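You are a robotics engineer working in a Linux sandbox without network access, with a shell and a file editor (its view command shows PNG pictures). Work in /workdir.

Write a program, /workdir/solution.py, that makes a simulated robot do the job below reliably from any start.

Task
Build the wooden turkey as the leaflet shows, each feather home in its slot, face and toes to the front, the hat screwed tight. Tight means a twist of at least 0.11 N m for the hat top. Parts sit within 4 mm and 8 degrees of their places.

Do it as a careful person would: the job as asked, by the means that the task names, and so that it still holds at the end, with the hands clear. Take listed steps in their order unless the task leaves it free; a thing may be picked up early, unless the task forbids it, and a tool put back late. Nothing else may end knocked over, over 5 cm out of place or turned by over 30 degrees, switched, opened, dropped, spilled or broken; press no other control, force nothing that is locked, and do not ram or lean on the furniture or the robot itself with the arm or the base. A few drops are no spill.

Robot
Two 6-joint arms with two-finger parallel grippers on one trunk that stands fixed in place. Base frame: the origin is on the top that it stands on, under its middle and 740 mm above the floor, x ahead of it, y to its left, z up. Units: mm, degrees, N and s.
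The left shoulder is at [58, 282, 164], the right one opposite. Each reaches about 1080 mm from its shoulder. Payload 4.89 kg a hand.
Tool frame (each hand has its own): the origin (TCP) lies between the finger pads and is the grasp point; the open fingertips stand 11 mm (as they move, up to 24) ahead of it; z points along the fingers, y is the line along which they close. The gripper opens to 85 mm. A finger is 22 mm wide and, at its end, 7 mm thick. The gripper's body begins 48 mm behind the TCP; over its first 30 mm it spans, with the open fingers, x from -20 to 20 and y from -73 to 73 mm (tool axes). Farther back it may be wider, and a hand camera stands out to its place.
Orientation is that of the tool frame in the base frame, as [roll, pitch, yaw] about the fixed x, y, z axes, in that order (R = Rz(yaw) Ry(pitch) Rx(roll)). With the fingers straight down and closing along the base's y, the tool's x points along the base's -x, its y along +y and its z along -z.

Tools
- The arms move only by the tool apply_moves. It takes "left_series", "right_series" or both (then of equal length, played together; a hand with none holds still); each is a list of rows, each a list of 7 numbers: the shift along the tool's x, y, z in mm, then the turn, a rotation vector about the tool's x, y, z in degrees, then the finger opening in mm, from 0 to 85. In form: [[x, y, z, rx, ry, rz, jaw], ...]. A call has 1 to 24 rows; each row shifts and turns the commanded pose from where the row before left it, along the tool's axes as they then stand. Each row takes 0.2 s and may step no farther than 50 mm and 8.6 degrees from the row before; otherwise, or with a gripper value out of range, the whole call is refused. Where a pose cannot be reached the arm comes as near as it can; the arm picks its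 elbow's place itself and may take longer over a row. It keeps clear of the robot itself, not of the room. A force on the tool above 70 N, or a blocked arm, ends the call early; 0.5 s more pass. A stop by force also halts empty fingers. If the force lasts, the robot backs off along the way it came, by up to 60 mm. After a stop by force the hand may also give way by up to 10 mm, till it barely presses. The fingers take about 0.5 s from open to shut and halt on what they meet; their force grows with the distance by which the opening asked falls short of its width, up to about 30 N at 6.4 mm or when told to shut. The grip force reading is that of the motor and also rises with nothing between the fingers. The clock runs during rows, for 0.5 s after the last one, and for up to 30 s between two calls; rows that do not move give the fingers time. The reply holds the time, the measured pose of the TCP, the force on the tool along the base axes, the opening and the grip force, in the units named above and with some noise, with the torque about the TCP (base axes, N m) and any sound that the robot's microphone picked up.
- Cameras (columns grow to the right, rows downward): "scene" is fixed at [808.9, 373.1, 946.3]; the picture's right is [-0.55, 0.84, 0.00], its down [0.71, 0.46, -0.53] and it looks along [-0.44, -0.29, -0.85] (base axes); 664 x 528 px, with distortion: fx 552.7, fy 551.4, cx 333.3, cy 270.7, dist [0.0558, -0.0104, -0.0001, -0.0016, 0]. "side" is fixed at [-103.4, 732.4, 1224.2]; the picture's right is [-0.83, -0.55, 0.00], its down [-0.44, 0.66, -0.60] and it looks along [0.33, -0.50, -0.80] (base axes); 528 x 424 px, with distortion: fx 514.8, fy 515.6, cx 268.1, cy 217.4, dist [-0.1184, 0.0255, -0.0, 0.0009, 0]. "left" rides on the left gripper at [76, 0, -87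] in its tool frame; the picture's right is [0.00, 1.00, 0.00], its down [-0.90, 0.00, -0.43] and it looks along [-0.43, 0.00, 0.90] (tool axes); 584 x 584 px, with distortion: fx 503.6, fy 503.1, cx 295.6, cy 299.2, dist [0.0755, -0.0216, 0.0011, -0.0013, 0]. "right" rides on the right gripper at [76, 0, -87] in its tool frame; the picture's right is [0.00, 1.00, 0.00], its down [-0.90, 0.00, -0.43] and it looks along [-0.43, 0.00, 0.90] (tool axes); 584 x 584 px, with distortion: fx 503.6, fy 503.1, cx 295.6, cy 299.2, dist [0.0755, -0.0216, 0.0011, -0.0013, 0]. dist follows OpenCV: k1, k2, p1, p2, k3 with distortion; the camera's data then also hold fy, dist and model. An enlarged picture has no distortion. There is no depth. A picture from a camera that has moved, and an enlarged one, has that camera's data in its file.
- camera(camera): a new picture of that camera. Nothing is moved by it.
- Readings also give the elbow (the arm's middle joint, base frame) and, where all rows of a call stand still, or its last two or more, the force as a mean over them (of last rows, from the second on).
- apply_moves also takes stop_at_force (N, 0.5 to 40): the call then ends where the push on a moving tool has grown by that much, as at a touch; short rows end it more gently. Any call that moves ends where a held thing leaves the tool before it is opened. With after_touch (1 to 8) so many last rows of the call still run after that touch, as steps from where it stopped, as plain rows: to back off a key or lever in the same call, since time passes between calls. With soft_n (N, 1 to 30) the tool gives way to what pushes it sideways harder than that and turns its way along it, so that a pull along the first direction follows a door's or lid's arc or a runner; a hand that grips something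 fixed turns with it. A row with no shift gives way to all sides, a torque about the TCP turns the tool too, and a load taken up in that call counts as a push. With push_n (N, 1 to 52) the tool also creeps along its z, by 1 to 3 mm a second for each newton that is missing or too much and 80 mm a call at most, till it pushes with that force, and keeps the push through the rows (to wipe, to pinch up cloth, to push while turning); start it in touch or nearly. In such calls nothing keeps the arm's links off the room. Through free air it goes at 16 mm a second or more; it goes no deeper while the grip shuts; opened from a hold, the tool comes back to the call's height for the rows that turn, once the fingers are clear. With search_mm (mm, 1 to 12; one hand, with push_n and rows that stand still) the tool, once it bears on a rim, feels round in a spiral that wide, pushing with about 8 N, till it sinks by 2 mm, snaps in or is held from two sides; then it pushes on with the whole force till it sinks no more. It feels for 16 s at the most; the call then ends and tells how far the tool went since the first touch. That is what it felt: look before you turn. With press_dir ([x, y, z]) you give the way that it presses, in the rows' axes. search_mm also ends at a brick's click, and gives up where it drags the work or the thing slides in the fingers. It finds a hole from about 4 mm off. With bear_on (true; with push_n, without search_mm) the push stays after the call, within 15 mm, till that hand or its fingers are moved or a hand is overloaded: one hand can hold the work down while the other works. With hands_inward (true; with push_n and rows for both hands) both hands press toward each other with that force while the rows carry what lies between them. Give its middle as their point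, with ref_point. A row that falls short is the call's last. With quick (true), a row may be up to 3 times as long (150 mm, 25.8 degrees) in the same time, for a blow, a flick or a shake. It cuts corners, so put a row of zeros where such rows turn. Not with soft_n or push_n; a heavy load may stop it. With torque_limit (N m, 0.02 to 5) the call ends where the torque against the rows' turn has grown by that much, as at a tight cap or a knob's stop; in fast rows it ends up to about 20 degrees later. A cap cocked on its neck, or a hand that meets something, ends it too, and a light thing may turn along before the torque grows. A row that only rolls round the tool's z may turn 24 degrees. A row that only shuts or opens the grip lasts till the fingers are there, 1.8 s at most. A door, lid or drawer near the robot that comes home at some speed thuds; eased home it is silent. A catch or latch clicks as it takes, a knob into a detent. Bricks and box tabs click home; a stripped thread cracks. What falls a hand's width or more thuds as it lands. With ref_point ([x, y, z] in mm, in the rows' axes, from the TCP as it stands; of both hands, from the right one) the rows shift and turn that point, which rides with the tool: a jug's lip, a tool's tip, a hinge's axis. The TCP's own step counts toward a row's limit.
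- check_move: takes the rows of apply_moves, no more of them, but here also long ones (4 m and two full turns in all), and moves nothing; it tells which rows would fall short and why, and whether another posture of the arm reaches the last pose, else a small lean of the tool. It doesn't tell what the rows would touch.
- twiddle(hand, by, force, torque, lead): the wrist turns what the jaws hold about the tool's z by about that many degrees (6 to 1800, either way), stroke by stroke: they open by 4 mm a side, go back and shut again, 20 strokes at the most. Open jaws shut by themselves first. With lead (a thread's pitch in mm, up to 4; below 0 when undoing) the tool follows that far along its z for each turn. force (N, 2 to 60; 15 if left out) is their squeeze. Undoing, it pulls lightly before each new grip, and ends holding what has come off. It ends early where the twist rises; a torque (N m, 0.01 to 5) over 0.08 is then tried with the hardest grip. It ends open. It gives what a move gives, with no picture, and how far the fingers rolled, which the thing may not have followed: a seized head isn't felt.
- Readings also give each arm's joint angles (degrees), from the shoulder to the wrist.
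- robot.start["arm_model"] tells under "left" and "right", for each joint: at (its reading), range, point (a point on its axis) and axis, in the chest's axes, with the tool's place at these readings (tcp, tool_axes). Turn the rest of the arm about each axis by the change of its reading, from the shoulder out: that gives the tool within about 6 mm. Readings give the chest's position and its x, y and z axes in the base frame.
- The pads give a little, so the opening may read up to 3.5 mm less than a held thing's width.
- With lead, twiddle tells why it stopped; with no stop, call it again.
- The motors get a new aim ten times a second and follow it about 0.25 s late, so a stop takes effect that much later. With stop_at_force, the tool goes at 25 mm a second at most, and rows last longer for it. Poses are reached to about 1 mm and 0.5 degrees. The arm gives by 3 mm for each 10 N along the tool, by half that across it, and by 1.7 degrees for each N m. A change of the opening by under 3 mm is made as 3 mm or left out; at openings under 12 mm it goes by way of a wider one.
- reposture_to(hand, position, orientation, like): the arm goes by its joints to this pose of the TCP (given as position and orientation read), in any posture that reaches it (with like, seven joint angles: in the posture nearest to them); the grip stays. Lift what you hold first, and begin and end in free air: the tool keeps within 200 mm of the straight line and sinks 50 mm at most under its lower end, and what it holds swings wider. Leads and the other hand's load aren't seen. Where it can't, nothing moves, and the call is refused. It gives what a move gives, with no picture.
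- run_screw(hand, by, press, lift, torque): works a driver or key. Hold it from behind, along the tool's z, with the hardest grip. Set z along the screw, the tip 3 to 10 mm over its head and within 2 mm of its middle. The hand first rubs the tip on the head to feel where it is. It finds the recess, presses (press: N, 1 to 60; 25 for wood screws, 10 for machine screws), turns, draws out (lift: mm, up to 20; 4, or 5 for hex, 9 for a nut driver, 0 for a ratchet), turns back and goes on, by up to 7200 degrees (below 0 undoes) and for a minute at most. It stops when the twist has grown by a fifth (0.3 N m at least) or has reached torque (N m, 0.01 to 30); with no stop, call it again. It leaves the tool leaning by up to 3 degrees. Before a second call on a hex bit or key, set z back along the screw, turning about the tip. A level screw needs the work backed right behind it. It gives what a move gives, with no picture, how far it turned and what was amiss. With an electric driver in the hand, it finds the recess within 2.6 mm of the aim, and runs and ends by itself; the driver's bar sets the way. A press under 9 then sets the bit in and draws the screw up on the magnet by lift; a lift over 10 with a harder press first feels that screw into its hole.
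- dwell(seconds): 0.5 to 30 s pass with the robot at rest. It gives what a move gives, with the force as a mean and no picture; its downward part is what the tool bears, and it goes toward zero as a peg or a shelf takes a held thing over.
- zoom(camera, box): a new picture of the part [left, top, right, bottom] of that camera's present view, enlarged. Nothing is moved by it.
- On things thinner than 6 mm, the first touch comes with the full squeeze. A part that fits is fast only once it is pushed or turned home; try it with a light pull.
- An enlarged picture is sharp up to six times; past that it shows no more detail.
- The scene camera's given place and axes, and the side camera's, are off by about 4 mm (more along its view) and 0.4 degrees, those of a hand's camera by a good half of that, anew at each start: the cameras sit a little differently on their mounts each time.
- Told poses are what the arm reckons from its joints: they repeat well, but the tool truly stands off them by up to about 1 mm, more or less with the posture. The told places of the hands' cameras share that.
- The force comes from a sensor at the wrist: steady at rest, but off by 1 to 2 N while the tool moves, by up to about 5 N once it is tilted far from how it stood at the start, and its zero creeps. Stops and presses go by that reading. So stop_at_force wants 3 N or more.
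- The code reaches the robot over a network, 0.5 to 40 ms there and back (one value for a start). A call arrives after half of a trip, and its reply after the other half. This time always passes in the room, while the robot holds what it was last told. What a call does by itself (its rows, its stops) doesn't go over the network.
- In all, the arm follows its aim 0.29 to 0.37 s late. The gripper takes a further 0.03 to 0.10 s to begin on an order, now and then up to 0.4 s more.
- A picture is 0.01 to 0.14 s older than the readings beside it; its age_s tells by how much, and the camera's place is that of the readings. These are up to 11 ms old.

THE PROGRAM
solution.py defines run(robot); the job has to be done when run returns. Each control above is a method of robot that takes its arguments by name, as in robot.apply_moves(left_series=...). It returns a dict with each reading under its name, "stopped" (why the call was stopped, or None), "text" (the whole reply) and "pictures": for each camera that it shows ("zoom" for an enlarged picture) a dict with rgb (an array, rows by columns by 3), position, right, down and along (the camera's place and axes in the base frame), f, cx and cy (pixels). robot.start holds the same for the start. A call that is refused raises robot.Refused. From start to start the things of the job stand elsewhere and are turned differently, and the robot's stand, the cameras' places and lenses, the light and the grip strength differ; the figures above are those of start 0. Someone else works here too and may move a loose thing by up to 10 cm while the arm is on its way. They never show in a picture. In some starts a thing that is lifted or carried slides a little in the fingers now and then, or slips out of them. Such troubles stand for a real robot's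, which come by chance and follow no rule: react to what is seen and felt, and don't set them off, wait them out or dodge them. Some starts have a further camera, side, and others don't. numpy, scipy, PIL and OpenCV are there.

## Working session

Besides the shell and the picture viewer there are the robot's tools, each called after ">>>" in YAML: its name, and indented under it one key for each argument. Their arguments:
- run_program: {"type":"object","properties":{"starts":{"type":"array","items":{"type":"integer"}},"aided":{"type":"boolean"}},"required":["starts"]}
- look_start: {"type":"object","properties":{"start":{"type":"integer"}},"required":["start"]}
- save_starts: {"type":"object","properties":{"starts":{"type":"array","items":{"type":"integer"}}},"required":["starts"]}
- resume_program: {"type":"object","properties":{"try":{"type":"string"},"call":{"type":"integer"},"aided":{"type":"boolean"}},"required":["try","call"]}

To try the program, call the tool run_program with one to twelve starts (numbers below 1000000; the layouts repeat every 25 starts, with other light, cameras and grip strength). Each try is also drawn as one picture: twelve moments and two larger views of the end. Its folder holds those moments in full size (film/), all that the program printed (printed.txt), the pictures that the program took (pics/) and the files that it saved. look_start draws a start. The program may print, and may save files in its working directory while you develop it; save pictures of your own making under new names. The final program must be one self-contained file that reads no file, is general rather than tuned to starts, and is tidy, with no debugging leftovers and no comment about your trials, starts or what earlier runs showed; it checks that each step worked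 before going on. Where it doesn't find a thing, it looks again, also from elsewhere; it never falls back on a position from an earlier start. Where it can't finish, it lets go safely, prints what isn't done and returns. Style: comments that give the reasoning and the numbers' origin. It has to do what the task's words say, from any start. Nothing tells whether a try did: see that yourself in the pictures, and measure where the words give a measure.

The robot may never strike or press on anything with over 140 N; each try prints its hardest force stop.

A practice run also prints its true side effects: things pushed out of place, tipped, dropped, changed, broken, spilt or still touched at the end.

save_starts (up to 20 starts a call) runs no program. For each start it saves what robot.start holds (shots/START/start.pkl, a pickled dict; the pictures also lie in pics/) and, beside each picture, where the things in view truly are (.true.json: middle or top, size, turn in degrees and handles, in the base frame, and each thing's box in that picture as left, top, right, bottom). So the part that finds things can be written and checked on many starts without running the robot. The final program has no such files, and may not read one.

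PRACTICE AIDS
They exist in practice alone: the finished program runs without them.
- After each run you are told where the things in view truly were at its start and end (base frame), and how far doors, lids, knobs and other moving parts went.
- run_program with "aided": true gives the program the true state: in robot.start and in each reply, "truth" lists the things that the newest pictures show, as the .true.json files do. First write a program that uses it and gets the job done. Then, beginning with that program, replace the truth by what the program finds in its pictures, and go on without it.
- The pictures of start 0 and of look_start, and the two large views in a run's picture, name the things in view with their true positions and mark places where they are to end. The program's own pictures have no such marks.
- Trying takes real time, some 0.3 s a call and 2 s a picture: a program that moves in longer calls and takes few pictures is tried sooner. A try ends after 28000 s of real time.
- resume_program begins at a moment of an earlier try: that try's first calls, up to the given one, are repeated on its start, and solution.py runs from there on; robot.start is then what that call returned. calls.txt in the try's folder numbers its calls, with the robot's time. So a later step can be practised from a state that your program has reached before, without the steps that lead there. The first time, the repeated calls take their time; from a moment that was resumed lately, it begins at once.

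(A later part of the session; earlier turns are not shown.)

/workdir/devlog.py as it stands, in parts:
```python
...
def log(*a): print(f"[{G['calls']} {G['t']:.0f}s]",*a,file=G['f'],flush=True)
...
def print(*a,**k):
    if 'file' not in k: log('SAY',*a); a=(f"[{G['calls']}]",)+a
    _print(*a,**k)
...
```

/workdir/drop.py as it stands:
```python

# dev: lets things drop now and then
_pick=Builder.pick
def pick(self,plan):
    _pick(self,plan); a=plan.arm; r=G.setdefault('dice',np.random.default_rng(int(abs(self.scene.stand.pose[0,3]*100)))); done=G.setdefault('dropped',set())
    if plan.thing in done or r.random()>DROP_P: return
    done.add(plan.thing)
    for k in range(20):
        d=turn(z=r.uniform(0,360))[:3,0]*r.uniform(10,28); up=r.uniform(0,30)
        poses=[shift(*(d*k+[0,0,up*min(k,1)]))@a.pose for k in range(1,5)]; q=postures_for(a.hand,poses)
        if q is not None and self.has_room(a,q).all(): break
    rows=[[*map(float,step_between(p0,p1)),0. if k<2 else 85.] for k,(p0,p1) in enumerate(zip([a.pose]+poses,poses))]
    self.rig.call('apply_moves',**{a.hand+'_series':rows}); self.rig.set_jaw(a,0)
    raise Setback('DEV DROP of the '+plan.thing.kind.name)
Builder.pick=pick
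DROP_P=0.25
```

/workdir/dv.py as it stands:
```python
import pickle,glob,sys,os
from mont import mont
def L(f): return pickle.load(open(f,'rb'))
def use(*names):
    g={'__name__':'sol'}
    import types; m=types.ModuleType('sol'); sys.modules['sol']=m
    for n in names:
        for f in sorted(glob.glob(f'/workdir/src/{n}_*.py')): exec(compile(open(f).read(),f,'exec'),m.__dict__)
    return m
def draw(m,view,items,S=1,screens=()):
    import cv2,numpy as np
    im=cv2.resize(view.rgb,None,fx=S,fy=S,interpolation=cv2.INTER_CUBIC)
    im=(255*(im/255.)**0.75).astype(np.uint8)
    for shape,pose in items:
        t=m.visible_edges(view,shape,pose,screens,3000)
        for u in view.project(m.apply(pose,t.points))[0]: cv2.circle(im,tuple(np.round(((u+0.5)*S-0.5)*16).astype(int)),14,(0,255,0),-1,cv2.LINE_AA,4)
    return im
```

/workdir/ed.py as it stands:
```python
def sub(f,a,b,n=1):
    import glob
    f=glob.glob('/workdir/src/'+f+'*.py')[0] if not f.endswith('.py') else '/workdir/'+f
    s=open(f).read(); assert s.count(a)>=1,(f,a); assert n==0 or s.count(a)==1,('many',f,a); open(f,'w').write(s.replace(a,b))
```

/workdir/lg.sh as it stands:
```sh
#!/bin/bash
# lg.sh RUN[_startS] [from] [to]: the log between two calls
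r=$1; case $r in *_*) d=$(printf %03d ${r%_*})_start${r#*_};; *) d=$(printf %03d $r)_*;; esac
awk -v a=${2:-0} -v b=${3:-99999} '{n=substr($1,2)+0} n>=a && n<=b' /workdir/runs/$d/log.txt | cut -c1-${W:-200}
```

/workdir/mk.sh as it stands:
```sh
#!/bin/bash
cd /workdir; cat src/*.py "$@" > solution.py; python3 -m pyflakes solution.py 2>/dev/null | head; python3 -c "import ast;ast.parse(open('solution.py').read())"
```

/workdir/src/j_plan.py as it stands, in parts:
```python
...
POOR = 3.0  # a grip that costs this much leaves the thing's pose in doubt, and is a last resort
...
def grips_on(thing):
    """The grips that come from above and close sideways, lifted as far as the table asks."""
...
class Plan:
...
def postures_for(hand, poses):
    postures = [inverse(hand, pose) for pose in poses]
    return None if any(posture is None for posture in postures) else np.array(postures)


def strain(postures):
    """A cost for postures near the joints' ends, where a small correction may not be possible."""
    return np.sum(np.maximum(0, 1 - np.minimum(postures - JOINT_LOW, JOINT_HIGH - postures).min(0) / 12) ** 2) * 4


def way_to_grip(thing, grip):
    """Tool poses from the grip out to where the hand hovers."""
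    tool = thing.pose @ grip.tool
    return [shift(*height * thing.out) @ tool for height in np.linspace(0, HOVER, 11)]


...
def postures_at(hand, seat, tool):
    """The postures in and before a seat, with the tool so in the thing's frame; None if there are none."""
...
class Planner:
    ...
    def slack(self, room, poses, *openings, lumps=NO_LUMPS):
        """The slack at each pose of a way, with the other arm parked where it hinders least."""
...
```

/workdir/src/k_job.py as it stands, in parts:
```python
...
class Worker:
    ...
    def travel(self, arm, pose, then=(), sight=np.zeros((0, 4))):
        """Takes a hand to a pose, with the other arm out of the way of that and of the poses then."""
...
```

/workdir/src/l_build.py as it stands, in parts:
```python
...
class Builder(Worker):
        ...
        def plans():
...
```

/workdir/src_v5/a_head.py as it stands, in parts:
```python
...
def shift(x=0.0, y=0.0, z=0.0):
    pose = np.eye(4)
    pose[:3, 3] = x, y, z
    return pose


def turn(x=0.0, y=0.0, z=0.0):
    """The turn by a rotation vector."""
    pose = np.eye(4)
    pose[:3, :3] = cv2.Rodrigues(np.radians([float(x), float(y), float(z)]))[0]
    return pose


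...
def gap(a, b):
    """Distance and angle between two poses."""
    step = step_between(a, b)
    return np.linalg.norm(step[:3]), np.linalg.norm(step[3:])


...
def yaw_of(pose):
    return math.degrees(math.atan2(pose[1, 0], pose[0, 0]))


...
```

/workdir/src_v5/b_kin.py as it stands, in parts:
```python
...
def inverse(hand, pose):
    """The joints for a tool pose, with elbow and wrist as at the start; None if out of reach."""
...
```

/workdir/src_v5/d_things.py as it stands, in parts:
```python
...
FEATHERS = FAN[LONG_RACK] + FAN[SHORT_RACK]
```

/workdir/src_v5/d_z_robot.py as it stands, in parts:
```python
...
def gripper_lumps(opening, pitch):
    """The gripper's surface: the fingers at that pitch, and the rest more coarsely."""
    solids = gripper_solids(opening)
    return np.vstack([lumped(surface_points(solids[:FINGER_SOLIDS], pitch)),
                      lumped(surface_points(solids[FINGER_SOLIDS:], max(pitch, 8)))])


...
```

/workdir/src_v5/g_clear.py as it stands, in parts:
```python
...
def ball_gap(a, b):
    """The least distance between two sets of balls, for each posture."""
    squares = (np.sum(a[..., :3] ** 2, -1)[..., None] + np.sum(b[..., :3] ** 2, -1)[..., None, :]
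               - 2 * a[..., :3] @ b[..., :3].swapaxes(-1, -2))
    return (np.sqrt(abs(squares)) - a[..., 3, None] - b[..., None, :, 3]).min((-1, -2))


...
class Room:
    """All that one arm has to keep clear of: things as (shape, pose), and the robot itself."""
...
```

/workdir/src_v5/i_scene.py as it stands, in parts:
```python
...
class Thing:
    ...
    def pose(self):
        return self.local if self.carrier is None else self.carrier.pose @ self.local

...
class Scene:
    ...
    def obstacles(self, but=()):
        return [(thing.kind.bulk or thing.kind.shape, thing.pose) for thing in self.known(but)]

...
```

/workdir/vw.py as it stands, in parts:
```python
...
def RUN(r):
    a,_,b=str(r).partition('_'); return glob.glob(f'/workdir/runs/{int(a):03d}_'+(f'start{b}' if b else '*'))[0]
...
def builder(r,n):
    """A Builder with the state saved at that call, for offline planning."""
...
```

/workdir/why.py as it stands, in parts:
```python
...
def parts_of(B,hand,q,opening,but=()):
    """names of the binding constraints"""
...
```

```bash
cd /workdir && cat > /tmp/e.py <<'EOF'
from ed import sub
sub('d_z', "BASE * (1, side, 0.75), 72, 4)", "BASE * (1, side, 0.75), [85, 85, 84, 72], 4)")
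sub('j_', '''        for thing in things:
            for grip, arm in product([grip for grip in grips_on(thing) if grip.cost < worst], self.arms):
                pick = postures_for(arm.hand, way_to_grip(thing, grip)[::10])
                own = grip.cost + self.luck(arm) + self.luck(grip) + sum(
                    max(gap(miss, thing.pose @ grip.tool)) < 12 for miss in arm.misses)
                for seat in seats if pick is not None else ():
                    place = postures_at(arm.hand, seat, grip.tool)
                    if place is not None:
                        way = travel(pick[1] - arm.joints) + travel(place[1] - pick[1])
                        plans.append(Plan(arm, thing, grip, seat, own + strain(pick) + strain(place) + way / 2000))
''', '''        for thing in things:
            for grip, arm in product(grips_on(thing), self.arms):
                cost = grip.cost + POOR / 2 * sum(max(gap(miss, thing.pose @ grip.tool)) < 12 for miss in arm.misses)
                pick = postures_for(arm.hand, way_to_grip(thing, grip)[::10]) if cost < worst else None
                if pick is None:
                    continue
                cost += self.luck(arm) + self.luck(grip) + strain(pick) + travel(pick[1] - arm.joints) / 2000
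                for seat in seats:
                    place = postures_at(arm.hand, seat, grip.tool)
                    if place is not None:
                        plans.append(Plan(arm, thing, grip, seat, cost + strain(place) + travel(place[1] - pick[1]) / 2000))
''')
sub('l_', "        arm.misses.append(way[0])\n", "        arm.misses += [way[0], way[0] @ turn(z=180)]\n")
EOF
python3 /tmp/e.py && ./mk.sh devlog.py; export OMP_NUM_THREADS=1 OPENBLAS_NUM_THREADS=1; timeout 550 python3 sim2.py 0 30; pkill -f sim2.py
```

```text
1 (501,81;-170) OK 13s rows 1367 slide(47,36)
0 (246,83;-91) OK 13s rows 1450 slide(15,0)
2 (370,-87;13) OK 11s rows 1415 
3 (191,19;-90) OK 14s rows 1492 slide(30,0) relay:short purple
5 (167,65;-92) OK 10s rows 1333 slide(54,-24)
6 (367,-0;96) OK 8s rows 1274 
8 (232,-34;-170) OK 10s rows 1377 
7 (382,145;-95) OK 15s rows 1578 relay:long red show
9 (268,79;-85) OK 10s rows 1339 slide(15,0)
10 (289,-29;-90) OK 10s rows 1313 
13 (459,109;-96) OK 9s rows 1422 slide(34,0)
11 (298,121;-89) OK 25s rows 1324 relay:short purple
15 (401,98;-102) OK 10s rows 1313 
14 (448,-29;-81) OK 14s rows 1418 slide(34,48)
17 (452,-85;87) OK 10s rows 1324 
16 (358,-9;176) OK 11s rows 1486 slide(0,12)
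19 (308,129;-101) OK 8s rows 1367 
18 (301,71;-11) OK 10s rows 1272 
21 (431,40;79) OK 10s rows 1335 
22 (290,-74;4) OK 12s rows 1414 slide(15,0)
23 (401,50;-100) OK 12s rows 1336 
24 (277,-17;-180) OK 11s rows 1517 slide(0,12) relay:short blue show
26 (332,-64;-84) OK 10s rows 1324 
28 (455,118;-12) OK 12s rows 1506 slide(60,24)
29 (182,12;-96) OK 29s rows 1317 
multiprocessing.pool.RemoteTraceback: 
"""
Traceback (most recent call last):
  File "/workdir/sim2.py", line 60, in w
    def w(s): walk(s)
              ~~~~^^^
  File "/workdir/sim2.py", line 54, in walk
    m.PATIENCE=3; kinematic(B,log); B.build(); left=[x.name for st_ in B.open_seats() for x in st_]
                                    ~~~~~~~^^
  File "/workdir/src/l_build.py", line 371, in build
    if self.advance(whim=0.7 * tries):
       ~~~~~~~~~~~~^^^^^^^^^^^^^^^^^^
  File "/workdir/src/l_build.py", line 313, in advance
    self.fetch(planner, step)
    ~~~~~~~~~~^^^^^^^^^^^^^^^
  File "/workdir/src/l_build.py", line 353, in fetch
    plan = next(filter(None, plans()), None)
  File "/workdir/src/l_build.py", line 339, in plans
    yield planner.best(ready, seat.turns(), worst)
          ~~~~~~~~~~~~^^^^^^^^^^^^^^^^^^^^^^^^^^^^
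  File "/workdir/src/j_plan.py", line 234, in best
    for grip, arm in product(grips_on(thing), self.arms):
                             ~~~~~~~~^^^^^^^
  File "/workdir/src/j_plan.py", line 64, in grips_on
    for floor, extra in [(0.8, 0)] + [(max(apply(pose, grip.point)[2] - 2, 0.8), 1)] * thing.fallen:
                                     ~~~~~~~~~~~~~~~~~~~~~~~~~~~~~~~~~~~~~~~~~~~~~~~~^~~~~~~~~~~~~~
TypeError: can't multiply sequence by non-int of type 'numpy.bool'
"""

The above exception was the direct cause of the following exception:

Traceback (most recent call last):
  File "/workdir/sim2.py", line 61, in <module>
    with Pool(2) as p: p.map(w,range(int(sys.argv[1]),int(sys.argv[2])),1)
                       ~~~~~^^^^^^^^^^^^^^^^^^^^^^^^^^^^^^^^^^^^^^^^^^^^^^
TypeError: can't multiply sequence by non-int of type 'numpy.bool'
```

```bash
cd /workdir && for a in "37_62 48 66" "37_62 82 92" "37_33 133 146" "37_30 74 84" "37_30 440 450"; do echo "== $a"; W=150 ./lg.sh $a | grep -v 'follow\|jaw\|way '; done
```

```text
== 37_62 48 66
[52 89s]   sight thing 0.54 n207 [-1.8 -0.2  0.   0.1 -0.  -0.1] tip 1.9
[55 91s]   sight thing 0.72 n209 [-1.1  0.4  0.   0.1 -0.   0.1] tip 1.2
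[57 94s]   feel short 28.5 F [ 0.8  0.8 -1.2]
[57 94s]   sink long red feather in slot 7 to 0: 24.4
[57 94s] SAY Trying again: the long red feather did not go in.
[61 103s]   show other 0.39 n129 [ 0.1 -0.  -1.3  0.   0.   0. ] tip 1.3
[61 103s]   SHOWN [ 2.6 -0.   1.9  0.  -3.4  0. ]
[64 107s]   sight thing 0.85 n199 [-0.1 -0.4  0.  -0.1 -0.  -0.2] tip 0.3
== 37_62 82 92
[84 134s]   sight thing 0.55 n142 [-1.5  0.1 -0.   0.  -0.1 -0.1] tip 1.8
[87 136s]   sight thing 0.58 n140 [0.3 0.1 0.  0.1 0.  0.1] tip 0.4
[89 138s]   feel short 29.2 F [-0.1 -0.6  0.3]
[89 138s]   sink long orange feather in slot 2 to 0: 25.2
[89 138s] SAY Trying again: the long orange feather did not go in.
== 37_33 133 146
[136 202s]   sight thing 0.87 n146 [-0.3 -0.2 -0.  -0.   0.1 -0.1] tip 0.2
[139 204s]   sight thing 0.86 n151 [0.5 0.1 0.  0.1 0.1 0.1] tip 0.7
[141 207s]   feel short 25.1 F [-0.7 -0.4 -0.2]
[141 207s]   sink long yellow feather in slot 5 to 0: 21.0
[141 207s] SAY Trying again: the long yellow feather did not go in.
[145 215s]   show other 0.44 n129 [ 0.7  0.  -0.5  0.  -0.1 -0. ] tip 0.9
[145 215s]   SHOWN [-0.3 -0.   1.4 -0.   0.2  0. ]
== 37_30 74 84
[76 136s]   sight thing 0.72 n147 [-0.5  0.   0.   0.3  0.1  0.5] tip 0.9
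[79 138s]   sight thing 0.69 n147 [-0.1 -0.1 -0.   0.1  0.2 -0.4] tip 0.5
[81 141s]   feel short 24.8 F [ 2.8  0.5 -5.6]
[81 141s]   sink long red feather in slot 7 to 0: 20.8
[81 141s] SAY Trying again: the long red feather did not go in.
== 37_30 440 450
[440 606s]   feel short 22.7 F [-1.4 -1.5  1.1]
[441 620s]   ! apply_moves the right tool went since the first touch: [-6.9, -5.3, -0.8]
[441 620s]   sink brim to 0: 0.7
[444 623s]  search stand 0.00  views 1
[444 623s] SAY Trying again: the stand is not where it was.
[444 623s] LOOK FOR stand
[449 634s]   looked: missing False (191,86,0;-112)
[449 634s] LOOK FOR brim
```

```bash
cd /workdir && cat > /tmp/e.py <<'EOF'
from ed import sub
sub('l_', '''        # What is not set down squarely on its foot may roll or topple.
        thing.fallen = not seat.carrier and (thing.fallen or thing.kind in FEATHERS or seat.pose[2, 2] < 0.9)
''', '''        # What is not set down squarely on its foot may roll or topple.
        squarely = thing.kind not in FEATHERS and not thing.fallen and seat.pose[2, 2] > 0.9
        thing.fallen = not (seat.carrier or squarely)
''')
EOF
python3 /tmp/e.py && ./mk.sh devlog.py; export OMP_NUM_THREADS=1 OPENBLAS_NUM_THREADS=1; (timeout 200 python3 sim2.py 4 5 & timeout 200 python3 sim2.py 12 13; wait; timeout 100 python3 sim2.py 20 21 &  timeout 100 python3 sim2.py 25 28; wait); pkill -f sim2.py; grep -n '\] \* \|\* (' src/[i-l]*.py | grep -v '^\S*\s*#' | cut -c1-170 | head -20; ./mk.sh devlog.py drop.py
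```

```text
12 (401,-122;89) OK 24s rows 1494 relay:feet relay:hat
4 (228,-117;-168) OK 31s rows 1668 slide(15,0) relay:hat
26 (332,-64;-84) OK 17s rows 1324 
20 (260,-1;1) OK 27s rows 1537 slide(30,-12) relay:hat
27 (402,-42;-5) OK 17s rows 1402 slide(15,0) relay:hat
25 (220,-130;-93) OK 36s rows 1556 slide(0,24) relay:feet relay:hat
src/i_scene.py:112:            if pose is not None and (height == 0 or self.room_at(pose[None, :3, 3] * [1, 1, 0] + 10 * Z, [thing]) < 10):
src/j_plan.py:37:                + grips_at((0, 0, QUILL + 0.71 * (top - QUILL)), 2 * width, 6, (90, 270), POOR)
src/j_plan.py:64:            for floor, extra in [(0.8, 0)] + [(max(apply(pose, grip.point)[2] - 2, 0.8), 1)] * thing.fallen:
src/j_plan.py:108:        angles = 18 * (np.arange(len(kinds)) - (len(kinds) - 1) / 2)
src/k_job.py:42:            poses += poses[-1:] * 2 + by_joints(arm.hand, a, b)  # it halts at each corner
src/k_job.py:71:            for needed in [np.vstack([keep_free, passed])] * (attempt > 0) + [keep_free]:
src/k_job.py:120:                return [self.rig.look(arm), self.rig.look(arm, point + block(*[(-size, size)] * 2, (0, 1)))]
src/l_build.py:216:                self.rig.press(arm, [arm.pose] * 2, seat.out, search_mm=3)
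```

>>> run_program:
  starts: [52,57,59,60]

```text
start 52: the program ran to its end; ended at 1901 s after 1097 calls; force stops 0; side effects: turkey body on the floor; picture: runs/040_start52/film.png
truly, at the start (base frame, mm): turkey stand middle [368.0, -88.0, 81.0], turned 12.0 degrees; red feather middle [310.0, 103.0, 75.0], turned -73.0 degrees; orange feather middle [262.0, 264.0, 75.0], turned -73.0 degrees; yellow feather middle [348.0, 202.0, 75.0], turned -73.0 degrees; green feather middle [294.0, 157.0, 75.0], turned -73.0 degrees; yellow feather middle [364.0, 149.0, 75.0], turned -73.0 degrees; orange feather middle [278.0, 211.0, 75.0], turned -73.0 degrees; red feather middle [332.0, 256.0, 75.0], turned -73.0 degrees; purple feather middle [402.0, -397.0, 51.0], turned -90.0 degrees; cream feather middle [338.0, -373.0, 51.0], turned -90.0 degrees; blue feather middle [402.0, -349.0, 51.0], turned -90.0 degrees; blue feather middle [338.0, -325.0, 51.0], turned -90.0 degrees; cream feather middle [402.0, -445.0, 51.0], turned -90.0 degrees; purple feather middle [338.0, -421.0, 51.0], turned -90.0 degrees; orange feet middle [161.0, -72.0, 5.0], turned 155.0 degrees; turkey body middle [250.0, -430.0, 28.0], turned -121.0 degrees
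truly, at the end (base frame, mm): turkey stand middle [368.0, -69.0, 81.0], turned 11.0 degrees; red feather middle [263.0, -26.0, 87.0], turned 11.0 degrees; orange feather middle [423.0, 8.0, 113.0], turned 11.0 degrees; yellow feather middle [392.0, 0.0, 129.0], turned -169.0 degrees; green feather middle [355.0, -7.0, 136.0], turned -169.0 degrees; yellow feather middle [319.0, -15.0, 129.0], turned 11.0 degrees; orange feather middle [287.0, -20.0, 113.0], turned 11.0 degrees; red feather middle [448.0, 11.0, 87.0], turned -169.0 degrees; purple feather middle [298.0, -56.0, 84.0], turned 11.0 degrees; cream feather middle [320.0, -51.0, 102.0], turned -169.0 degrees; blue feather middle [347.0, -46.0, 111.0], turned 11.0 degrees; blue feather middle [377.0, -39.0, 111.0], turned 11.0 degrees; cream feather middle [404.0, -34.0, 102.0], turned 11.0 degrees; purple feather middle [427.0, -30.0, 84.0], turned 11.0 degrees; orange feet middle [379.0, -124.0, 25.0], turned 12.0 degrees; turkey body middle [172.0, -2096.0, -711.0], turned 141.0 degrees
[101] Trying again: DEV DROP of the long orange feather.
[160] Trying again: DEV DROP of the long green feather.
[184] Trying again: the long rack is not where it was.
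[191] Trying again: the stand is not where it was.
[198] Trying again: the stand is not where it was.
[205] Trying again: the stand is not where it was.
[213] Trying again: the long rack is not where it was.
[300] Trying again: the long rack is not where it was.
[303] Trying again: the stand is not where it was.
[311] Trying again: the stand is not where it was.
[319] Trying again: the stand is not where it was.
[348] Trying again: the long green feather has been moved.
[669] Trying again: DEV DROP of the body.
[697] Trying again: there is no way yet to mount the body.
[729] Trying again: there is no way yet to mount the body.
[762] Trying again: there is no way yet to mount the body.
[800] Trying again: there is no way yet to mount the body.
[833] Trying again: there is no way yet to mount the body.
[866] Trying again: there is no way yet to mount the body.
[899] Trying again: there is no way yet to mount the body.
[931] Trying again: there is no way yet to mount the body.
[965] Trying again: there is no way yet to mount the body.
[998] Trying again: there is no way yet to mount the body.
[1030] Trying again: there is no way yet to mount the body.
[1063] Trying again: there is no way yet to mount the body.
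[1095] Trying again: there is no way yet to mount the body.
[1097] Not done: body, wings, collar, head, brim, hat.

start 57: the program ran to its end; ended at 1566 s after 662 calls; force stops 0; side effects: none; picture: runs/040_start57/film.png
truly, at the start (base frame, mm): turkey stand middle [383.0, 145.0, 81.0], turned -95.0 degrees; red feather middle [286.0, 352.0, 75.0], turned -58.0 degrees; orange feather middle [197.0, 495.0, 75.0], turned -58.0 degrees; yellow feather middle [296.0, 457.0, 75.0], turned -58.0 degrees; green feather middle [256.0, 399.0, 75.0], turned -58.0 degrees; yellow feather middle [325.0, 409.0, 75.0], turned -58.0 degrees; orange feather middle [227.0, 447.0, 75.0], turned -58.0 degrees; red feather middle [266.0, 505.0, 75.0], turned -58.0 degrees; purple feather middle [241.0, -106.0, 51.0], turned -103.0 degrees; cream feather middle [184.0, -69.0, 51.0], turned -103.0 degrees; blue feather middle [252.0, -59.0, 51.0], turned -103.0 degrees; blue feather middle [195.0, -22.0, 51.0], turned -103.0 degrees; cream feather middle [230.0, -153.0, 51.0], turned -103.0 degrees; purple feather middle [173.0, -115.0, 51.0], turned -103.0 degrees; orange feet middle [174.0, 97.0, 5.0], turned 91.0 degrees; turkey body middle [300.0, -230.0, 28.0], turned 171.0 degrees
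truly, at the end (base frame, mm): turkey stand middle [383.0, 144.0, 81.0], turned -95.0 degrees; red feather middle [455.0, 233.0, 87.0], turned -95.0 degrees; orange feather middle [442.0, 69.0, 113.0], turned 85.0 degrees; yellow feather middle [445.0, 101.0, 129.0], turned 85.0 degrees; green feather middle [446.0, 139.0, 136.0], turned -95.0 degrees; yellow feather middle [451.0, 176.0, 129.0], turned -95.0 degrees; orange feather middle [454.0, 208.0, 113.0], turned -95.0 degrees; red feather middle [439.0, 44.0, 87.0], turned -95.0 degrees; purple feather middle [405.0, 76.0, 84.0], turned -95.0 degrees; cream feather middle [407.0, 99.0, 102.0], turned -95.0 degrees; blue feather middle [412.0, 157.0, 111.0], turned -95.0 degrees; blue feather middle [409.0, 126.0, 111.0], turned 85.0 degrees; cream feather middle [414.0, 184.0, 102.0], turned -95.0 degrees; purple feather middle [416.0, 207.0, 84.0], turned -95.0 degrees; orange feet middle [327.0, 149.0, 25.0], turned -94.0 degrees; turkey body middle [341.0, 147.0, 58.0], turned -3.0 degrees
[173] Trying again: DEV DROP of the short purple feather.
[313] Trying again: DEV DROP of the short blue feather.
[336] Trying again: there is no room to put in the short blue feather as it is held.
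[378] Trying again: DEV DROP of the body.
[395] Trying again: the fingers met something on their way to the body.
[439] Trying again: DEV DROP of the wings.
[535] Trying again: DEV DROP of the collar.
[550] Trying again: the fingers met something on their way to the collar.
[593] Trying again: DEV DROP of the head.
[649] Trying again: the fingers missed the head.
[651] Trying again: the left arm finds no free way.
[652] Trying again: the left arm finds no free way.
[653] Trying again: the left arm finds no free way.
[654] Trying again: the left arm finds no free way.
[655] Trying again: the left arm finds no free way.
[656] Trying again: the left arm finds no free way.
[657] Trying again: the left arm finds no free way.
[658] Trying again: the left arm finds no free way.
[659] Trying again: the left arm finds no free way.
[660] Trying again: the left arm finds no free way.
[661] Trying again: the left arm finds no free way.
[662] Not done: head, brim, hat.

start 59: the program ran to its end; ended at 1830 s after 953 calls; force stops 0; side effects: none; picture: runs/040_start59/film.png
truly, at the start (base frame, mm): turkey stand middle [267.0, 78.0, 81.0], turned -85.0 degrees; red feather middle [419.0, 232.0, 75.0], turned -86.0 degrees; orange feather middle [409.0, 400.0, 75.0], turned -86.0 degrees; yellow feather middle [478.0, 320.0, 75.0], turned -86.0 degrees; green feather middle [416.0, 288.0, 75.0], turned -86.0 degrees; yellow feather middle [482.0, 264.0, 75.0], turned -86.0 degrees; orange feather middle [412.0, 344.0, 75.0], turned -86.0 degrees; red feather middle [474.0, 376.0, 75.0], turned -86.0 degrees; purple feather middle [378.0, -244.0, 51.0], turned -96.0 degrees; cream feather middle [317.0, -214.0, 51.0], turned -96.0 degrees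; blue feather middle [383.0, -196.0, 51.0], turned -96.0 degrees; blue feather middle [322.0, -166.0, 51.0], turned -96.0 degrees; cream feather middle [373.0, -292.0, 51.0], turned -96.0 degrees; purple feather middle [312.0, -261.0, 51.0], turned -96.0 degrees; orange feet middle [439.0, 4.0, 5.0], turned 92.0 degrees; turkey body middle [209.0, -167.0, 28.0], turned -95.0 degrees
truly, at the end (base frame, mm): turkey stand middle [254.0, 79.0, 81.0], turned -84.0 degrees; red feather middle [325.0, -9.0, 87.0], turned -84.0 degrees; orange feather middle [325.0, 16.0, 113.0], turned -84.0 degrees; yellow feather middle [322.0, 48.0, 129.0], turned -84.0 degrees; green feather middle [317.0, 85.0, 136.0], turned -84.0 degrees; yellow feather middle [314.0, 122.0, 129.0], turned -84.0 degrees; orange feather middle [312.0, 154.0, 113.0], turned -84.0 degrees; red feather middle [307.0, 179.0, 87.0], turned -85.0 degrees; purple feather middle [274.0, 147.0, 84.0], turned 96.0 degrees; cream feather middle [285.0, 39.0, 102.0], turned -84.0 degrees; blue feather middle [282.0, 66.0, 111.0], turned -84.0 degrees; blue feather middle [279.0, 97.0, 111.0], turned -84.0 degrees; cream feather middle [277.0, 124.0, 102.0], turned -84.0 degrees; purple feather middle [287.0, 16.0, 84.0], turned 96.0 degrees; orange feet middle [198.0, 74.0, 25.0], turned -84.0 degrees; turkey body middle [211.0, 75.0, 58.0], turned 6.0 degrees
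[83] Trying again: DEV DROP of the long orange feather.
[143] Trying again: DEV DROP of the long yellow feather.
[325] Trying again: DEV DROP of the short purple feather.
[344] Trying again: DEV DROP of the short purple feather.
[710] Trying again: DEV DROP of the hat.
[726] Trying again: the hat has been moved.
[762] Trying again: the hat is not where it was.
[843] Trying again: the fingers missed the hat.
[897] Trying again: the hat is not where it was.
[909] Trying again: the hat is not where it was.
[929] Trying again: the fingers missed the hat.
[953] Not done: hat.

start 60: the program ran to its end; ended at 1820 s after 923 calls; force stops 0; side effects: none; picture: runs/040_start60/film.png
truly, at the start (base frame, mm): turkey stand middle [290.0, -30.0, 81.0], turned -90.0 degrees; red feather middle [334.0, 164.0, 75.0], turned -111.0 degrees; orange feather middle [394.0, 321.0, 75.0], turned -111.0 degrees; yellow feather middle [424.0, 219.0, 75.0], turned -111.0 degrees; green feather middle [354.0, 216.0, 75.0], turned -111.0 degrees; yellow feather middle [403.0, 167.0, 75.0], turned -111.0 degrees; orange feather middle [374.0, 268.0, 75.0], turned -111.0 degrees; red feather middle [444.0, 271.0, 75.0], turned -111.0 degrees; purple feather middle [403.0, -282.0, 51.0], turned -78.0 degrees; cream feather middle [336.0, -272.0, 51.0], turned -78.0 degrees; blue feather middle [394.0, -235.0, 51.0], turned -78.0 degrees; blue feather middle [326.0, -225.0, 51.0], turned -78.0 degrees; cream feather middle [413.0, -329.0, 51.0], turned -78.0 degrees; purple feather middle [346.0, -319.0, 51.0], turned -78.0 degrees; orange feet middle [277.0, -454.0, 5.0], turned -89.0 degrees; turkey body middle [493.0, -24.0, 28.0], turned -10.0 degrees
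truly, at the end (base frame, mm): turkey stand middle [289.0, -29.0, 81.0], turned -90.0 degrees; red feather middle [352.0, 65.0, 87.0], turned 90.0 degrees; orange feather middle [353.0, -99.0, 113.0], turned 90.0 degrees; yellow feather middle [353.0, 8.0, 129.0], turned -90.0 degrees; green feather middle [352.0, -29.0, 136.0], turned -90.0 degrees; yellow feather middle [353.0, -67.0, 129.0], turned 90.0 degrees; orange feather middle [353.0, 40.0, 113.0], turned -90.0 degrees; red feather middle [351.0, -124.0, 87.0], turned 90.0 degrees; purple feather middle [316.0, 37.0, 84.0], turned -90.0 degrees; cream feather middle [315.0, -72.0, 102.0], turned -90.0 degrees; blue feather middle [315.0, -45.0, 111.0], turned -90.0 degrees; blue feather middle [316.0, -14.0, 111.0], turned -90.0 degrees; cream feather middle [316.0, 13.0, 102.0], turned -90.0 degrees; purple feather middle [315.0, -95.0, 84.0], turned -90.0 degrees; orange feet middle [232.0, -29.0, 25.0], turned -91.0 degrees; turkey body middle [246.0, -29.0, 58.0], turned -1.0 degrees
[113] Trying again: DEV DROP of the long yellow feather.
[270] Trying again: DEV DROP of the short cream feather.
[322] Trying again: DEV DROP of the short cream feather.
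[408] Trying again: DEV DROP of the short blue feather.
[427] Trying again: DEV DROP of the short blue feather.
[474] Trying again: the long rack is not where it was.
[482] Trying again: the long rack is not where it was.
[508] Trying again: the short blue feather is not where it was.
[680] Trying again: the long rack has been moved.
[684] Trying again: the long rack has been moved.
[814] Trying again: DEV DROP of the brim.
[858] Trying again: DEV DROP of the hat.
[923] The turkey is built and its hat is tight.
```

```bash
cd /workdir; W=170 ./lg.sh 40_57 590 653 | grep -v 'search\|sight' | awk '!/way left None/ || c++<3'
```

```text
[590 971s]   jaw 0 -> 41.5 twist before 0.02
[592 975s]   ! apply_moves heard: thud
[593 976s]   jaw 0 -> 0.0 twist before 0.02
[593 976s] SAY Trying again: DEV DROP of the head.
[594 978s]   jaw 85 -> 85.2 twist before 0.01
[594 978s] LOOK FOR head
[594 978s]   way left None 0.3s
[594 978s]   way left None 0.2s
[594 978s]   way left None 0.3s
[594 978s]   way left 4 0.1s
[600 992s]  FALLEN head 0.67 (-28,-279,-2;-4) views 2
[603 1004s]  FALLEN head 0.51 (-27,-280,41;176 up-1.00) views 4
[606 1026s]  FALLEN head 0.45 (-28,-281,39;176 up-1.00) views 6
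[606 1026s]   looked: missing False (-28,-281,36;176 up-1.00)
[606 1026s] PICK head right (-28,-281,36;176 up-1.00) for None grip cost 10.2 w 42 open 62 cpu 271
[609 1064s]   follow head True 0.77 n140 s0.54 [-0.5  1.3 -0.4]
[611 1066s]   follow head True 0.80 n142 s0.45 [ 0.  -0.1 -0.1]
[612 1068s]   feel short 0.3 F [-0.5  1.3 -0.3]
[613 1070s]   jaw 0 -> 41.5 twist before 0.15
[615 1075s]   way right None 2.2s
[616 1078s]   way right None 2.2s
[616 1078s]   way right 4 0.3s
[627 1100s]   feel short 4.7 F [-0.5  0.7 -0.6]
[627 1100s]   sink None to 0: 0.7
[628 1101s]   jaw 48 -> 46.8 twist before -0.00
[629 1102s] LOOK FOR head
[633 1113s]  FALLEN head 0.44 (177,233,21;45 up0.00) views 2
[636 1128s]  FALLEN head 0.37 (176,232,24;45 up0.00) views 4
[639 1151s]  FALLEN head 0.37 (200,209,20;-134 up-0.00) views 6
[639 1151s]   looked: missing False (200,209,22;-134 up-0.00)
[639 1151s] PICK head right (200,209,22;-134 up-0.00) for None grip cost 5.1 w 42 open 62 cpu 338
[644 1197s]   follow head True 0.65 n161 s0.41 [-0.2 -0.2  0. ]
[646 1199s]   follow head True 0.63 n166 s0.39 [0.6 0.7 0. ]
[647 1201s]   feel short 0.7 F [-0.1  0.4 -0.9]
[648 1203s]   jaw 0 -> 0.0 twist before -0.01
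[649 1205s]   jaw 62 -> 62.5 twist before -0.05
[649 1205s] SAY Trying again: the fingers missed the head.
[650 1206s] LOOK FOR head
[650 1206s]   way right None 0.4s
[650 1206s]   way right None 0.4s
[650 1206s]   way right None 0.3s
[650 1206s]   way right None 0.3s
[650 1206s]   way right None 0.4s
[650 1206s]   way right None 0.3s
[650 1206s]   way right None 0.4s
[650 1206s]   way right None 0.3s
[650 1206s]   way right None 0.2s
[650 1206s]   way right None 0.5s
[650 1206s]   way right None 0.5s
[650 1206s]   way right None 0.3s
[650 1206s]   way right None 0.5s
[650 1206s]   way right None 0.5s
[650 1206s]   way right None 0.2s
[650 1206s]   way right None 0.6s
[650 1206s]   way right None 0.6s
[650 1206s]   way right None 2.7s
[650 1206s]   way right None 0.4s
[650 1206s]   way right None 0.4s
[650 1206s]   way right None 0.3s
[650 1206s]   way right None 0.3s
[650 1206s]   way right None 0.4s
[650 1206s]   way right None 0.3s
[650 1206s]   way right None 0.4s
[650 1206s]   way right None 0.3s
[650 1206s]   way right None 0.2s
[650 1206s]   way right None 0.5s
[650 1206s]   way right None 0.5s
[650 1206s]   way right None 0.3s
[650 1206s]   way right None 0.6s
[650 1206s]   way right None 0.6s
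[650 1206s]   way right None 0.2s
[650 1206s]   way right None 0.6s
[650 1206s]   way right None 0.6s
[650 1206s]   way right None 3.2s
[650 1206s]   way right None 0.5s
[650 1206s]   way right None 0.5s
[650 1206s]   way right None 0.4s
[650 1206s]   way right None 0.5s
[650 1206s]   way right None 0.5s
[650 1206s]   way right None 0.3s
[650 1206s]   way right None 0.5s
[650 1206s]   way right None 0.4s
[650 1206s]   way right None 0.3s
[650 1206s]   way right None 0.6s
[650 1206s]   way right None 0.5s
[650 1206s]   way right None 0.3s
[650 1206s]   way right None 0.6s
[650 1206s]   way right None 0.6s
[650 1206s]   way right None 0.2s
[650 1206s]   way right None 0.6s
[650 1206s]   way right None 0.6s
[650 1206s]   way right None 2.8s
[651 1237s]   way right None 0.4s
[651 1237s]   way right None 0.4s
[651 1237s]   way right None 0.3s
[651 1237s]   way right None 0.3s
[651 1237s]   way right None 0.4s
[651 1237s]   way right None 0.3s
[651 1237s]   way right None 0.4s
[651 1237s]   way right None 0.3s
[651 1237s]   way right None 0.2s
[651 1237s]   way right None 0.5s
[651 1237s]   way right None 0.5s
[651 1237s]   way right None 0.3s
[651 1237s]   way right None 0.5s
[651 1237s]   way right None 0.5s
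[651 1237s]   way right None 0.2s
[651 1237s]   way right None 0.5s
[651 1237s]   way right None 0.6s
[651 1237s]   way right None 2.6s
[651 1237s]   way right None 0.4s
[651 1237s]   way right None 0.4s
[651 1237s]   way right None 0.3s
[651 1237s]   way right None 0.3s
[651 1237s]   way right None 0.4s
[651 1237s]   way right None 0.3s
[651 1237s]   way right None 0.4s
[651 1237s]   way right None 0.3s
[651 1237s]   way right None 0.2s
[651 1237s]   way right None 0.5s
[651 1237s]   way right None 0.5s
[651 1237s]   way right None 0.3s
[651 1237s]   way right None 0.5s
[651 1237s]   way right None 0.6s
[651 1237s]   way right None 0.2s
[651 1237s]   way right None 0.6s
[651 1237s]   way right None 0.6s
[651 1237s]   way right None 2.9s
[651 1237s] SAY Trying again: the left arm finds no free way.
[651 1237s] LOOK FOR head
[651 1237s]   way right None 0.4s
[651 1237s]   way right None 0.4s
[651 1237s]   way right None 0.4s
[651 1237s]   way right None 0.4s
[651 1237s]   way right None 0.4s
[651 1237s]   way right None 0.3s
[651 1237s]   way right None 0.4s
[651 1237s]   way right None 0.3s
[651 1237s]   way right None 0.2s
[651 1237s]   way right None 0.5s
[651 1237s]   way right None 0.5s
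[651 1237s]   way right None 0.3s
[651 1237s]   way right None 0.5s
[651 1237s]   way right None 0.5s
[651 1237s]   way right None 0.2s
[651 1237s]   way right None 0.5s
[651 1237s]   way right None 0.6s
[651 1237s]   way right None 2.8s
[651 1237s]   way right None 0.4s
[651 1237s]   way right None 0.4s
[651 1237s]   way right None 0.3s
[651 1237s]   way right None 0.4s
[651 1237s]   way right None 0.4s
[651 1237s]   way right None 0.3s
[651 1237s]   way right None 0.4s
[651 1237s]   way right None 0.3s
[651 1237s]   way right None 0.2s
[651 1237s]   way right None 0.5s
[651 1237s]   way right None 0.5s
[651 1237s]   way right None 0.3s
[651 1237s]   way right None 0.6s
[651 1237s]   way right None 0.6s
[651 1237s]   way right None 0.2s
[651 1237s]   way right None 0.6s
[651 1237s]   way right None 0.6s
[651 1237s]   way right None 3.1s
[651 1237s]   way right None 0.4s
[651 1237s]   way right None 0.4s
[651 1237s]   way right None 0.3s
[651 1237s]   way right None 0.3s
[651 1237s]   way right None 0.4s
[651 1237s]   way right None 0.3s
[651 1237s]   way right None 0.4s
[651 1237s]   way right None 0.3s
[651 1237s]   way right None 0.2s
[651 1237s]   way right None 0.5s
[651 1237s]   way right None 0.5s
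[651 1237s]   way right None 0.3s
[651 1237s]   way right None 0.6s
[651 1237s]   way right None 0.6s
[651 1237s]   way right None 0.2s
[651 1237s]   way right None 0.6s
[651 1237s]   way right None 0.6s
[651 1237s]   way right None 2.8s
[652 1268s]   way right None 0.4s
[652 1268s]   way right None 0.4s
[652 1268s]   way right None 0.3s
[652 1268s]   way right None 0.3s
[652 1268s]   way right None 0.4s
[652 1268s]   way right None 0.3s
[652 1268s]   way right None 0.4s
[652 1268s]   way right None 0.3s
[652 1268s]   way right None 0.3s
[652 1268s]   way right None 0.5s
[652 1268s]   way right None 0.5s
[652 1268s]   way right None 0.3s
[652 1268s]   way right None 0.6s
[652 1268s]   way right None 0.6s
[652 1268s]   way right None 0.2s
[652 1268s]   way right None 0.6s
[652 1268s]   way right None 0.6s
[652 1268s]   way right None 2.8s
[652 1268s]   way right None 0.4s
[652 1268s]   way right None 0.4s
[652 1268s]   way right None 0.3s
[652 1268s]   way right None 0.3s
[652 1268s]   way right None 0.4s
[652 1268s]   way right None 0.3s
[652 1268s]   way right None 0.4s
[652 1268s]   way right None 0.3s
[652 1268s]   way right None 0.2s
[652 1268s]   way right None 0.5s
[652 1268s]   way right None 0.5s
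[652 1268s]   way right None 0.3s
[652 1268s]   way right None 0.6s
[652 1268s]   way right None 0.6s
[652 1268s]   way right None 0.2s
[652 1268s]   way right None 0.6s
[652 1268s]   way right None 0.6s
[652 1268s]   way right None 2.8s
[652 1268s] SAY Trying again: the left arm finds no free way.
[652 1268s] LOOK FOR head
[652 1268s]   way right None 0.4s
[652 1268s]   way right None 0.4s
[652 1268s]   way right None 0.3s
[652 1268s]   way right None 0.4s
[652 1268s]   way right None 0.4s
[652 1268s]   way right None 0.3s
[652 1268s]   way right None 0.5s
[652 1268s]   way right None 0.3s
[652 1268s]   way right None 0.3s
[652 1268s]   way right None 0.5s
[652 1268s]   way right None 0.5s
[652 1268s]   way right None 0.4s
[652 1268s]   way right None 0.6s
[652 1268s]   way right None 0.6s
[652 1268s]   way right None 0.2s
[652 1268s]   way right None 0.6s
[652 1268s]   way right None 0.6s
[652 1268s]   way right None 2.9s
[652 1268s]   way right None 0.4s
[652 1268s]   way right None 0.4s
[652 1268s]   way right None 0.3s
[652 1268s]   way right None 0.4s
[652 1268s]   way right None 0.4s
[652 1268s]   way right None 0.3s
[652 1268s]   way right None 0.5s
[652 1268s]   way right None 0.3s
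[652 1268s]   way right None 0.2s
[652 1268s]   way right None 0.5s
[652 1268s]   way right None 0.5s
[652 1268s]   way right None 0.3s
[652 1268s]   way right None 0.6s
[652 1268s]   way right None 0.6s
[652 1268s]   way right None 0.2s
[652 1268s]   way right None 0.6s
[652 1268s]   way right None 0.6s
[652 1268s]   way right None 3.0s
[652 1268s]   way right None 0.4s
[652 1268s]   way right None 0.4s
[652 1268s]   way right None 0.4s
[652 1268s]   way right None 0.3s
[652 1268s]   way right None 0.4s
[652 1268s]   way right None 0.3s
[652 1268s]   way right None 0.5s
[652 1268s]   way right None 0.3s
[652 1268s]   way right None 0.3s
[652 1268s]   way right None 0.5s
[652 1268s]   way right None 0.5s
[652 1268s]   way right None 0.3s
[652 1268s]   way right None 0.5s
[652 1268s]   way right None 0.6s
[652 1268s]   way right None 0.2s
[652 1268s]   way right None 0.6s
[652 1268s]   way right None 0.6s
[652 1268s]   way right None 3.0s
[653 1299s]   way right None 0.4s
[653 1299s]   way right None 0.4s
[653 1299s]   way right None 0.3s
[653 1299s]   way right None 0.3s
[653 1299s]   way right None 0.4s
[653 1299s]   way right None 0.3s
[653 1299s]   way right None 0.4s
[653 1299s]   way right None 0.3s
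[653 1299s]   way right None 0.2s
[653 1299s]   way right None 0.5s
[653 1299s]   way right None 0.5s
[653 1299s]   way right None 0.3s
[653 1299s]   way right None 0.5s
[653 1299s]   way right None 0.5s
[653 1299s]   way right None 0.2s
[653 1299s]   way right None 0.5s
[653 1299s]   way right None 0.6s
[653 1299s]   way right None 2.6s
[653 1299s]   way right None 0.4s
[653 1299s]   way right None 0.4s
[653 1299s]   way right None 0.3s
[653 1299s]   way right None 0.3s
[653 1299s]   way right None 0.4s
[653 1299s]   way right None 0.3s
[653 1299s]   way right None 0.4s
[653 1299s]   way right None 0.3s
[653 1299s]   way right None 0.2s
[653 1299s]   way right None 0.4s
[653 1299s]   way right None 0.4s
[653 1299s]   way right None 0.3s
[653 1299s]   way right None 0.5s
[653 1299s]   way right None 0.5s
[653 1299s]   way right None 0.2s
[653 1299s]   way right None 0.6s
[653 1299s]   way right None 0.6s
[653 1299s]   way right None 2.7s
[653 1299s] SAY Trying again: the left arm finds no free way.
[653 1299s] LOOK FOR head
[653 1299s]   way right None 0.4s
[653 1299s]   way right None 0.4s
[653 1299s]   way right None 0.3s
[653 1299s]   way right None 0.3s
[653 1299s]   way right None 0.4s
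[653 1299s]   way right None 0.3s
[653 1299s]   way right None 0.4s
[653 1299s]   way right None 0.3s
[653 1299s]   way right None 0.2s
[653 1299s]   way right None 0.4s
[653 1299s]   way right None 0.5s
[653 1299s]   way right None 0.3s
[653 1299s]   way right None 0.5s
[653 1299s]   way right None 0.5s
[653 1299s]   way right None 0.2s
[653 1299s]   way right None 0.5s
[653 1299s]   way right None 0.6s
[653 1299s]   way right None 2.5s
[653 1299s]   way right None 0.3s
[653 1299s]   way right None 0.4s
[653 1299s]   way right None 0.3s
[653 1299s]   way right None 0.3s
[653 1299s]   way right None 0.4s
[653 1299s]   way right None 0.3s
[653 1299s]   way right None 0.4s
[653 1299s]   way right None 0.3s
[653 1299s]   way right None 0.2s
[653 1299s]   way right None 0.4s
[653 1299s]   way right None 0.4s
[653 1299s]   way right None 0.3s
[653 1299s]   way right None 0.5s
[653 1299s]   way right None 0.5s
[653 1299s]   way right None 0.2s
[653 1299s]   way right None 0.5s
[653 1299s]   way right None 0.6s
[653 1299s]   way right None 2.5s
[653 1299s]   way right None 0.3s
[653 1299s]   way right None 0.3s
[653 1299s]   way right None 0.3s
[653 1299s]   way right None 0.3s
[653 1299s]   way right None 0.4s
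[653 1299s]   way right None 0.3s
[653 1299s]   way right None 0.4s
[653 1299s]   way right None 0.3s
[653 1299s]   way right None 0.2s
[653 1299s]   way right None 0.4s
[653 1299s]   way right None 0.4s
[653 1299s]   way right None 0.3s
[653 1299s]   way right None 0.5s
[653 1299s]   way right None 0.5s
[653 1299s]   way right None 0.2s
[653 1299s]   way right None 0.5s
[653 1299s]   way right None 0.6s
[653 1299s]   way right None 2.5s
```

```bash
cd /workdir && cat > lg.sh <<'EOF'
#!/bin/bash
# lg.sh RUN[_startS] [from] [to]: the log between two calls; runs of failed ways are folded
r=$1; case $r in *_*) d=$(printf %03d ${r%_*})_start${r#*_};; *) d=$(printf %03d $r)_*;; esac
awk -v a=${2:-0} -v b=${3:-99999} '{n=substr($1,2)+0} n>=a && n<=b { if ($0 ~ /way .* None/) {c++; next} if (c) {print "   (" c " failed ways)"; c=0} print }' /workdir/runs/$d/log.txt | cut -c1-${W:-170} | head -${H:-90}
EOF
cat > z3.py <<'EOF'
from why import *
B=builder('40_57',651); R=B.rig.arms['right']; Lf=B.rig.arms['left']
print(R.joints,R.pose[:3,3],R.pose[:3,2],R.opening,R.jaw,'left',Lf.joints, 'gap',ball_gap(R.balls,Lf.balls))
print(parts_of(B,'right',R.joints,62))
room=Room('right',B.scene.obstacles(),Lf.joints); lumps=gripper_lumps(62,10)
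print(room.slack([R.joints],lumps))
for up in (10,30,60,100,150,200):
    q=inverse('right',shift(z=up)@R.pose); print(up,None if q is None else (q,room.slack([q],lumps),parts_of(B,'right',q,62)))
for t in B.scene.loose: print(t.kind.name,t.pose[:2,3].round(),round(yaw_of(t.pose)),end='; ')
EOF
python3 z3.py; python3 vw.py 40_57 633 636 639 644 646
```

```text
[ 81.1  30.6  89.  118.7 129.  135.2] [179.  223.6 146.9] [ 0.62 -0.11 -0.78] 62 62 left [-99.9 -25.   75.   90.1  90.2   0.3] gap 19.40646304218491
{}
[14.41]
10 (array([ 81.13,  29.93,  88.37, 117.41, 129.  , 135.26]), array([16.81]), {})
30 (array([ 81.13,  28.7 ,  87.05, 114.86, 129.  , 135.26]), array([23.81]), {})
60 (array([ 81.13,  27.07,  84.8 , 110.97, 129.  , 135.26]), array([21.23]), {})
100 (array([ 81.13,  25.28,  81.3 , 105.68, 129.  , 135.26]), array([-10.84]), {})
150 (array([ 81.13,  23.71,  76.08,  98.9 , 129.  , 135.26]), array([-43.69]), {})
200 (array([ 81.13,  22.94,  69.82,  91.87, 129.  , 135.26]), array([-74.68]), {})
stand [385. 142.] -95; long rack [269. 440.] -58; short rack [212. -89.] 77; colour card [414. 504.] 7; leaflet [ 421. -228.] 1; feet [343. 146.] -95; body [343. 146.] 85; wings [343. 146.] -95; head [200. 208.] -136; brim [ 92. 127.] 3; hat [ 177. -229.] -38; collar [343. 146.] -5; 
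```

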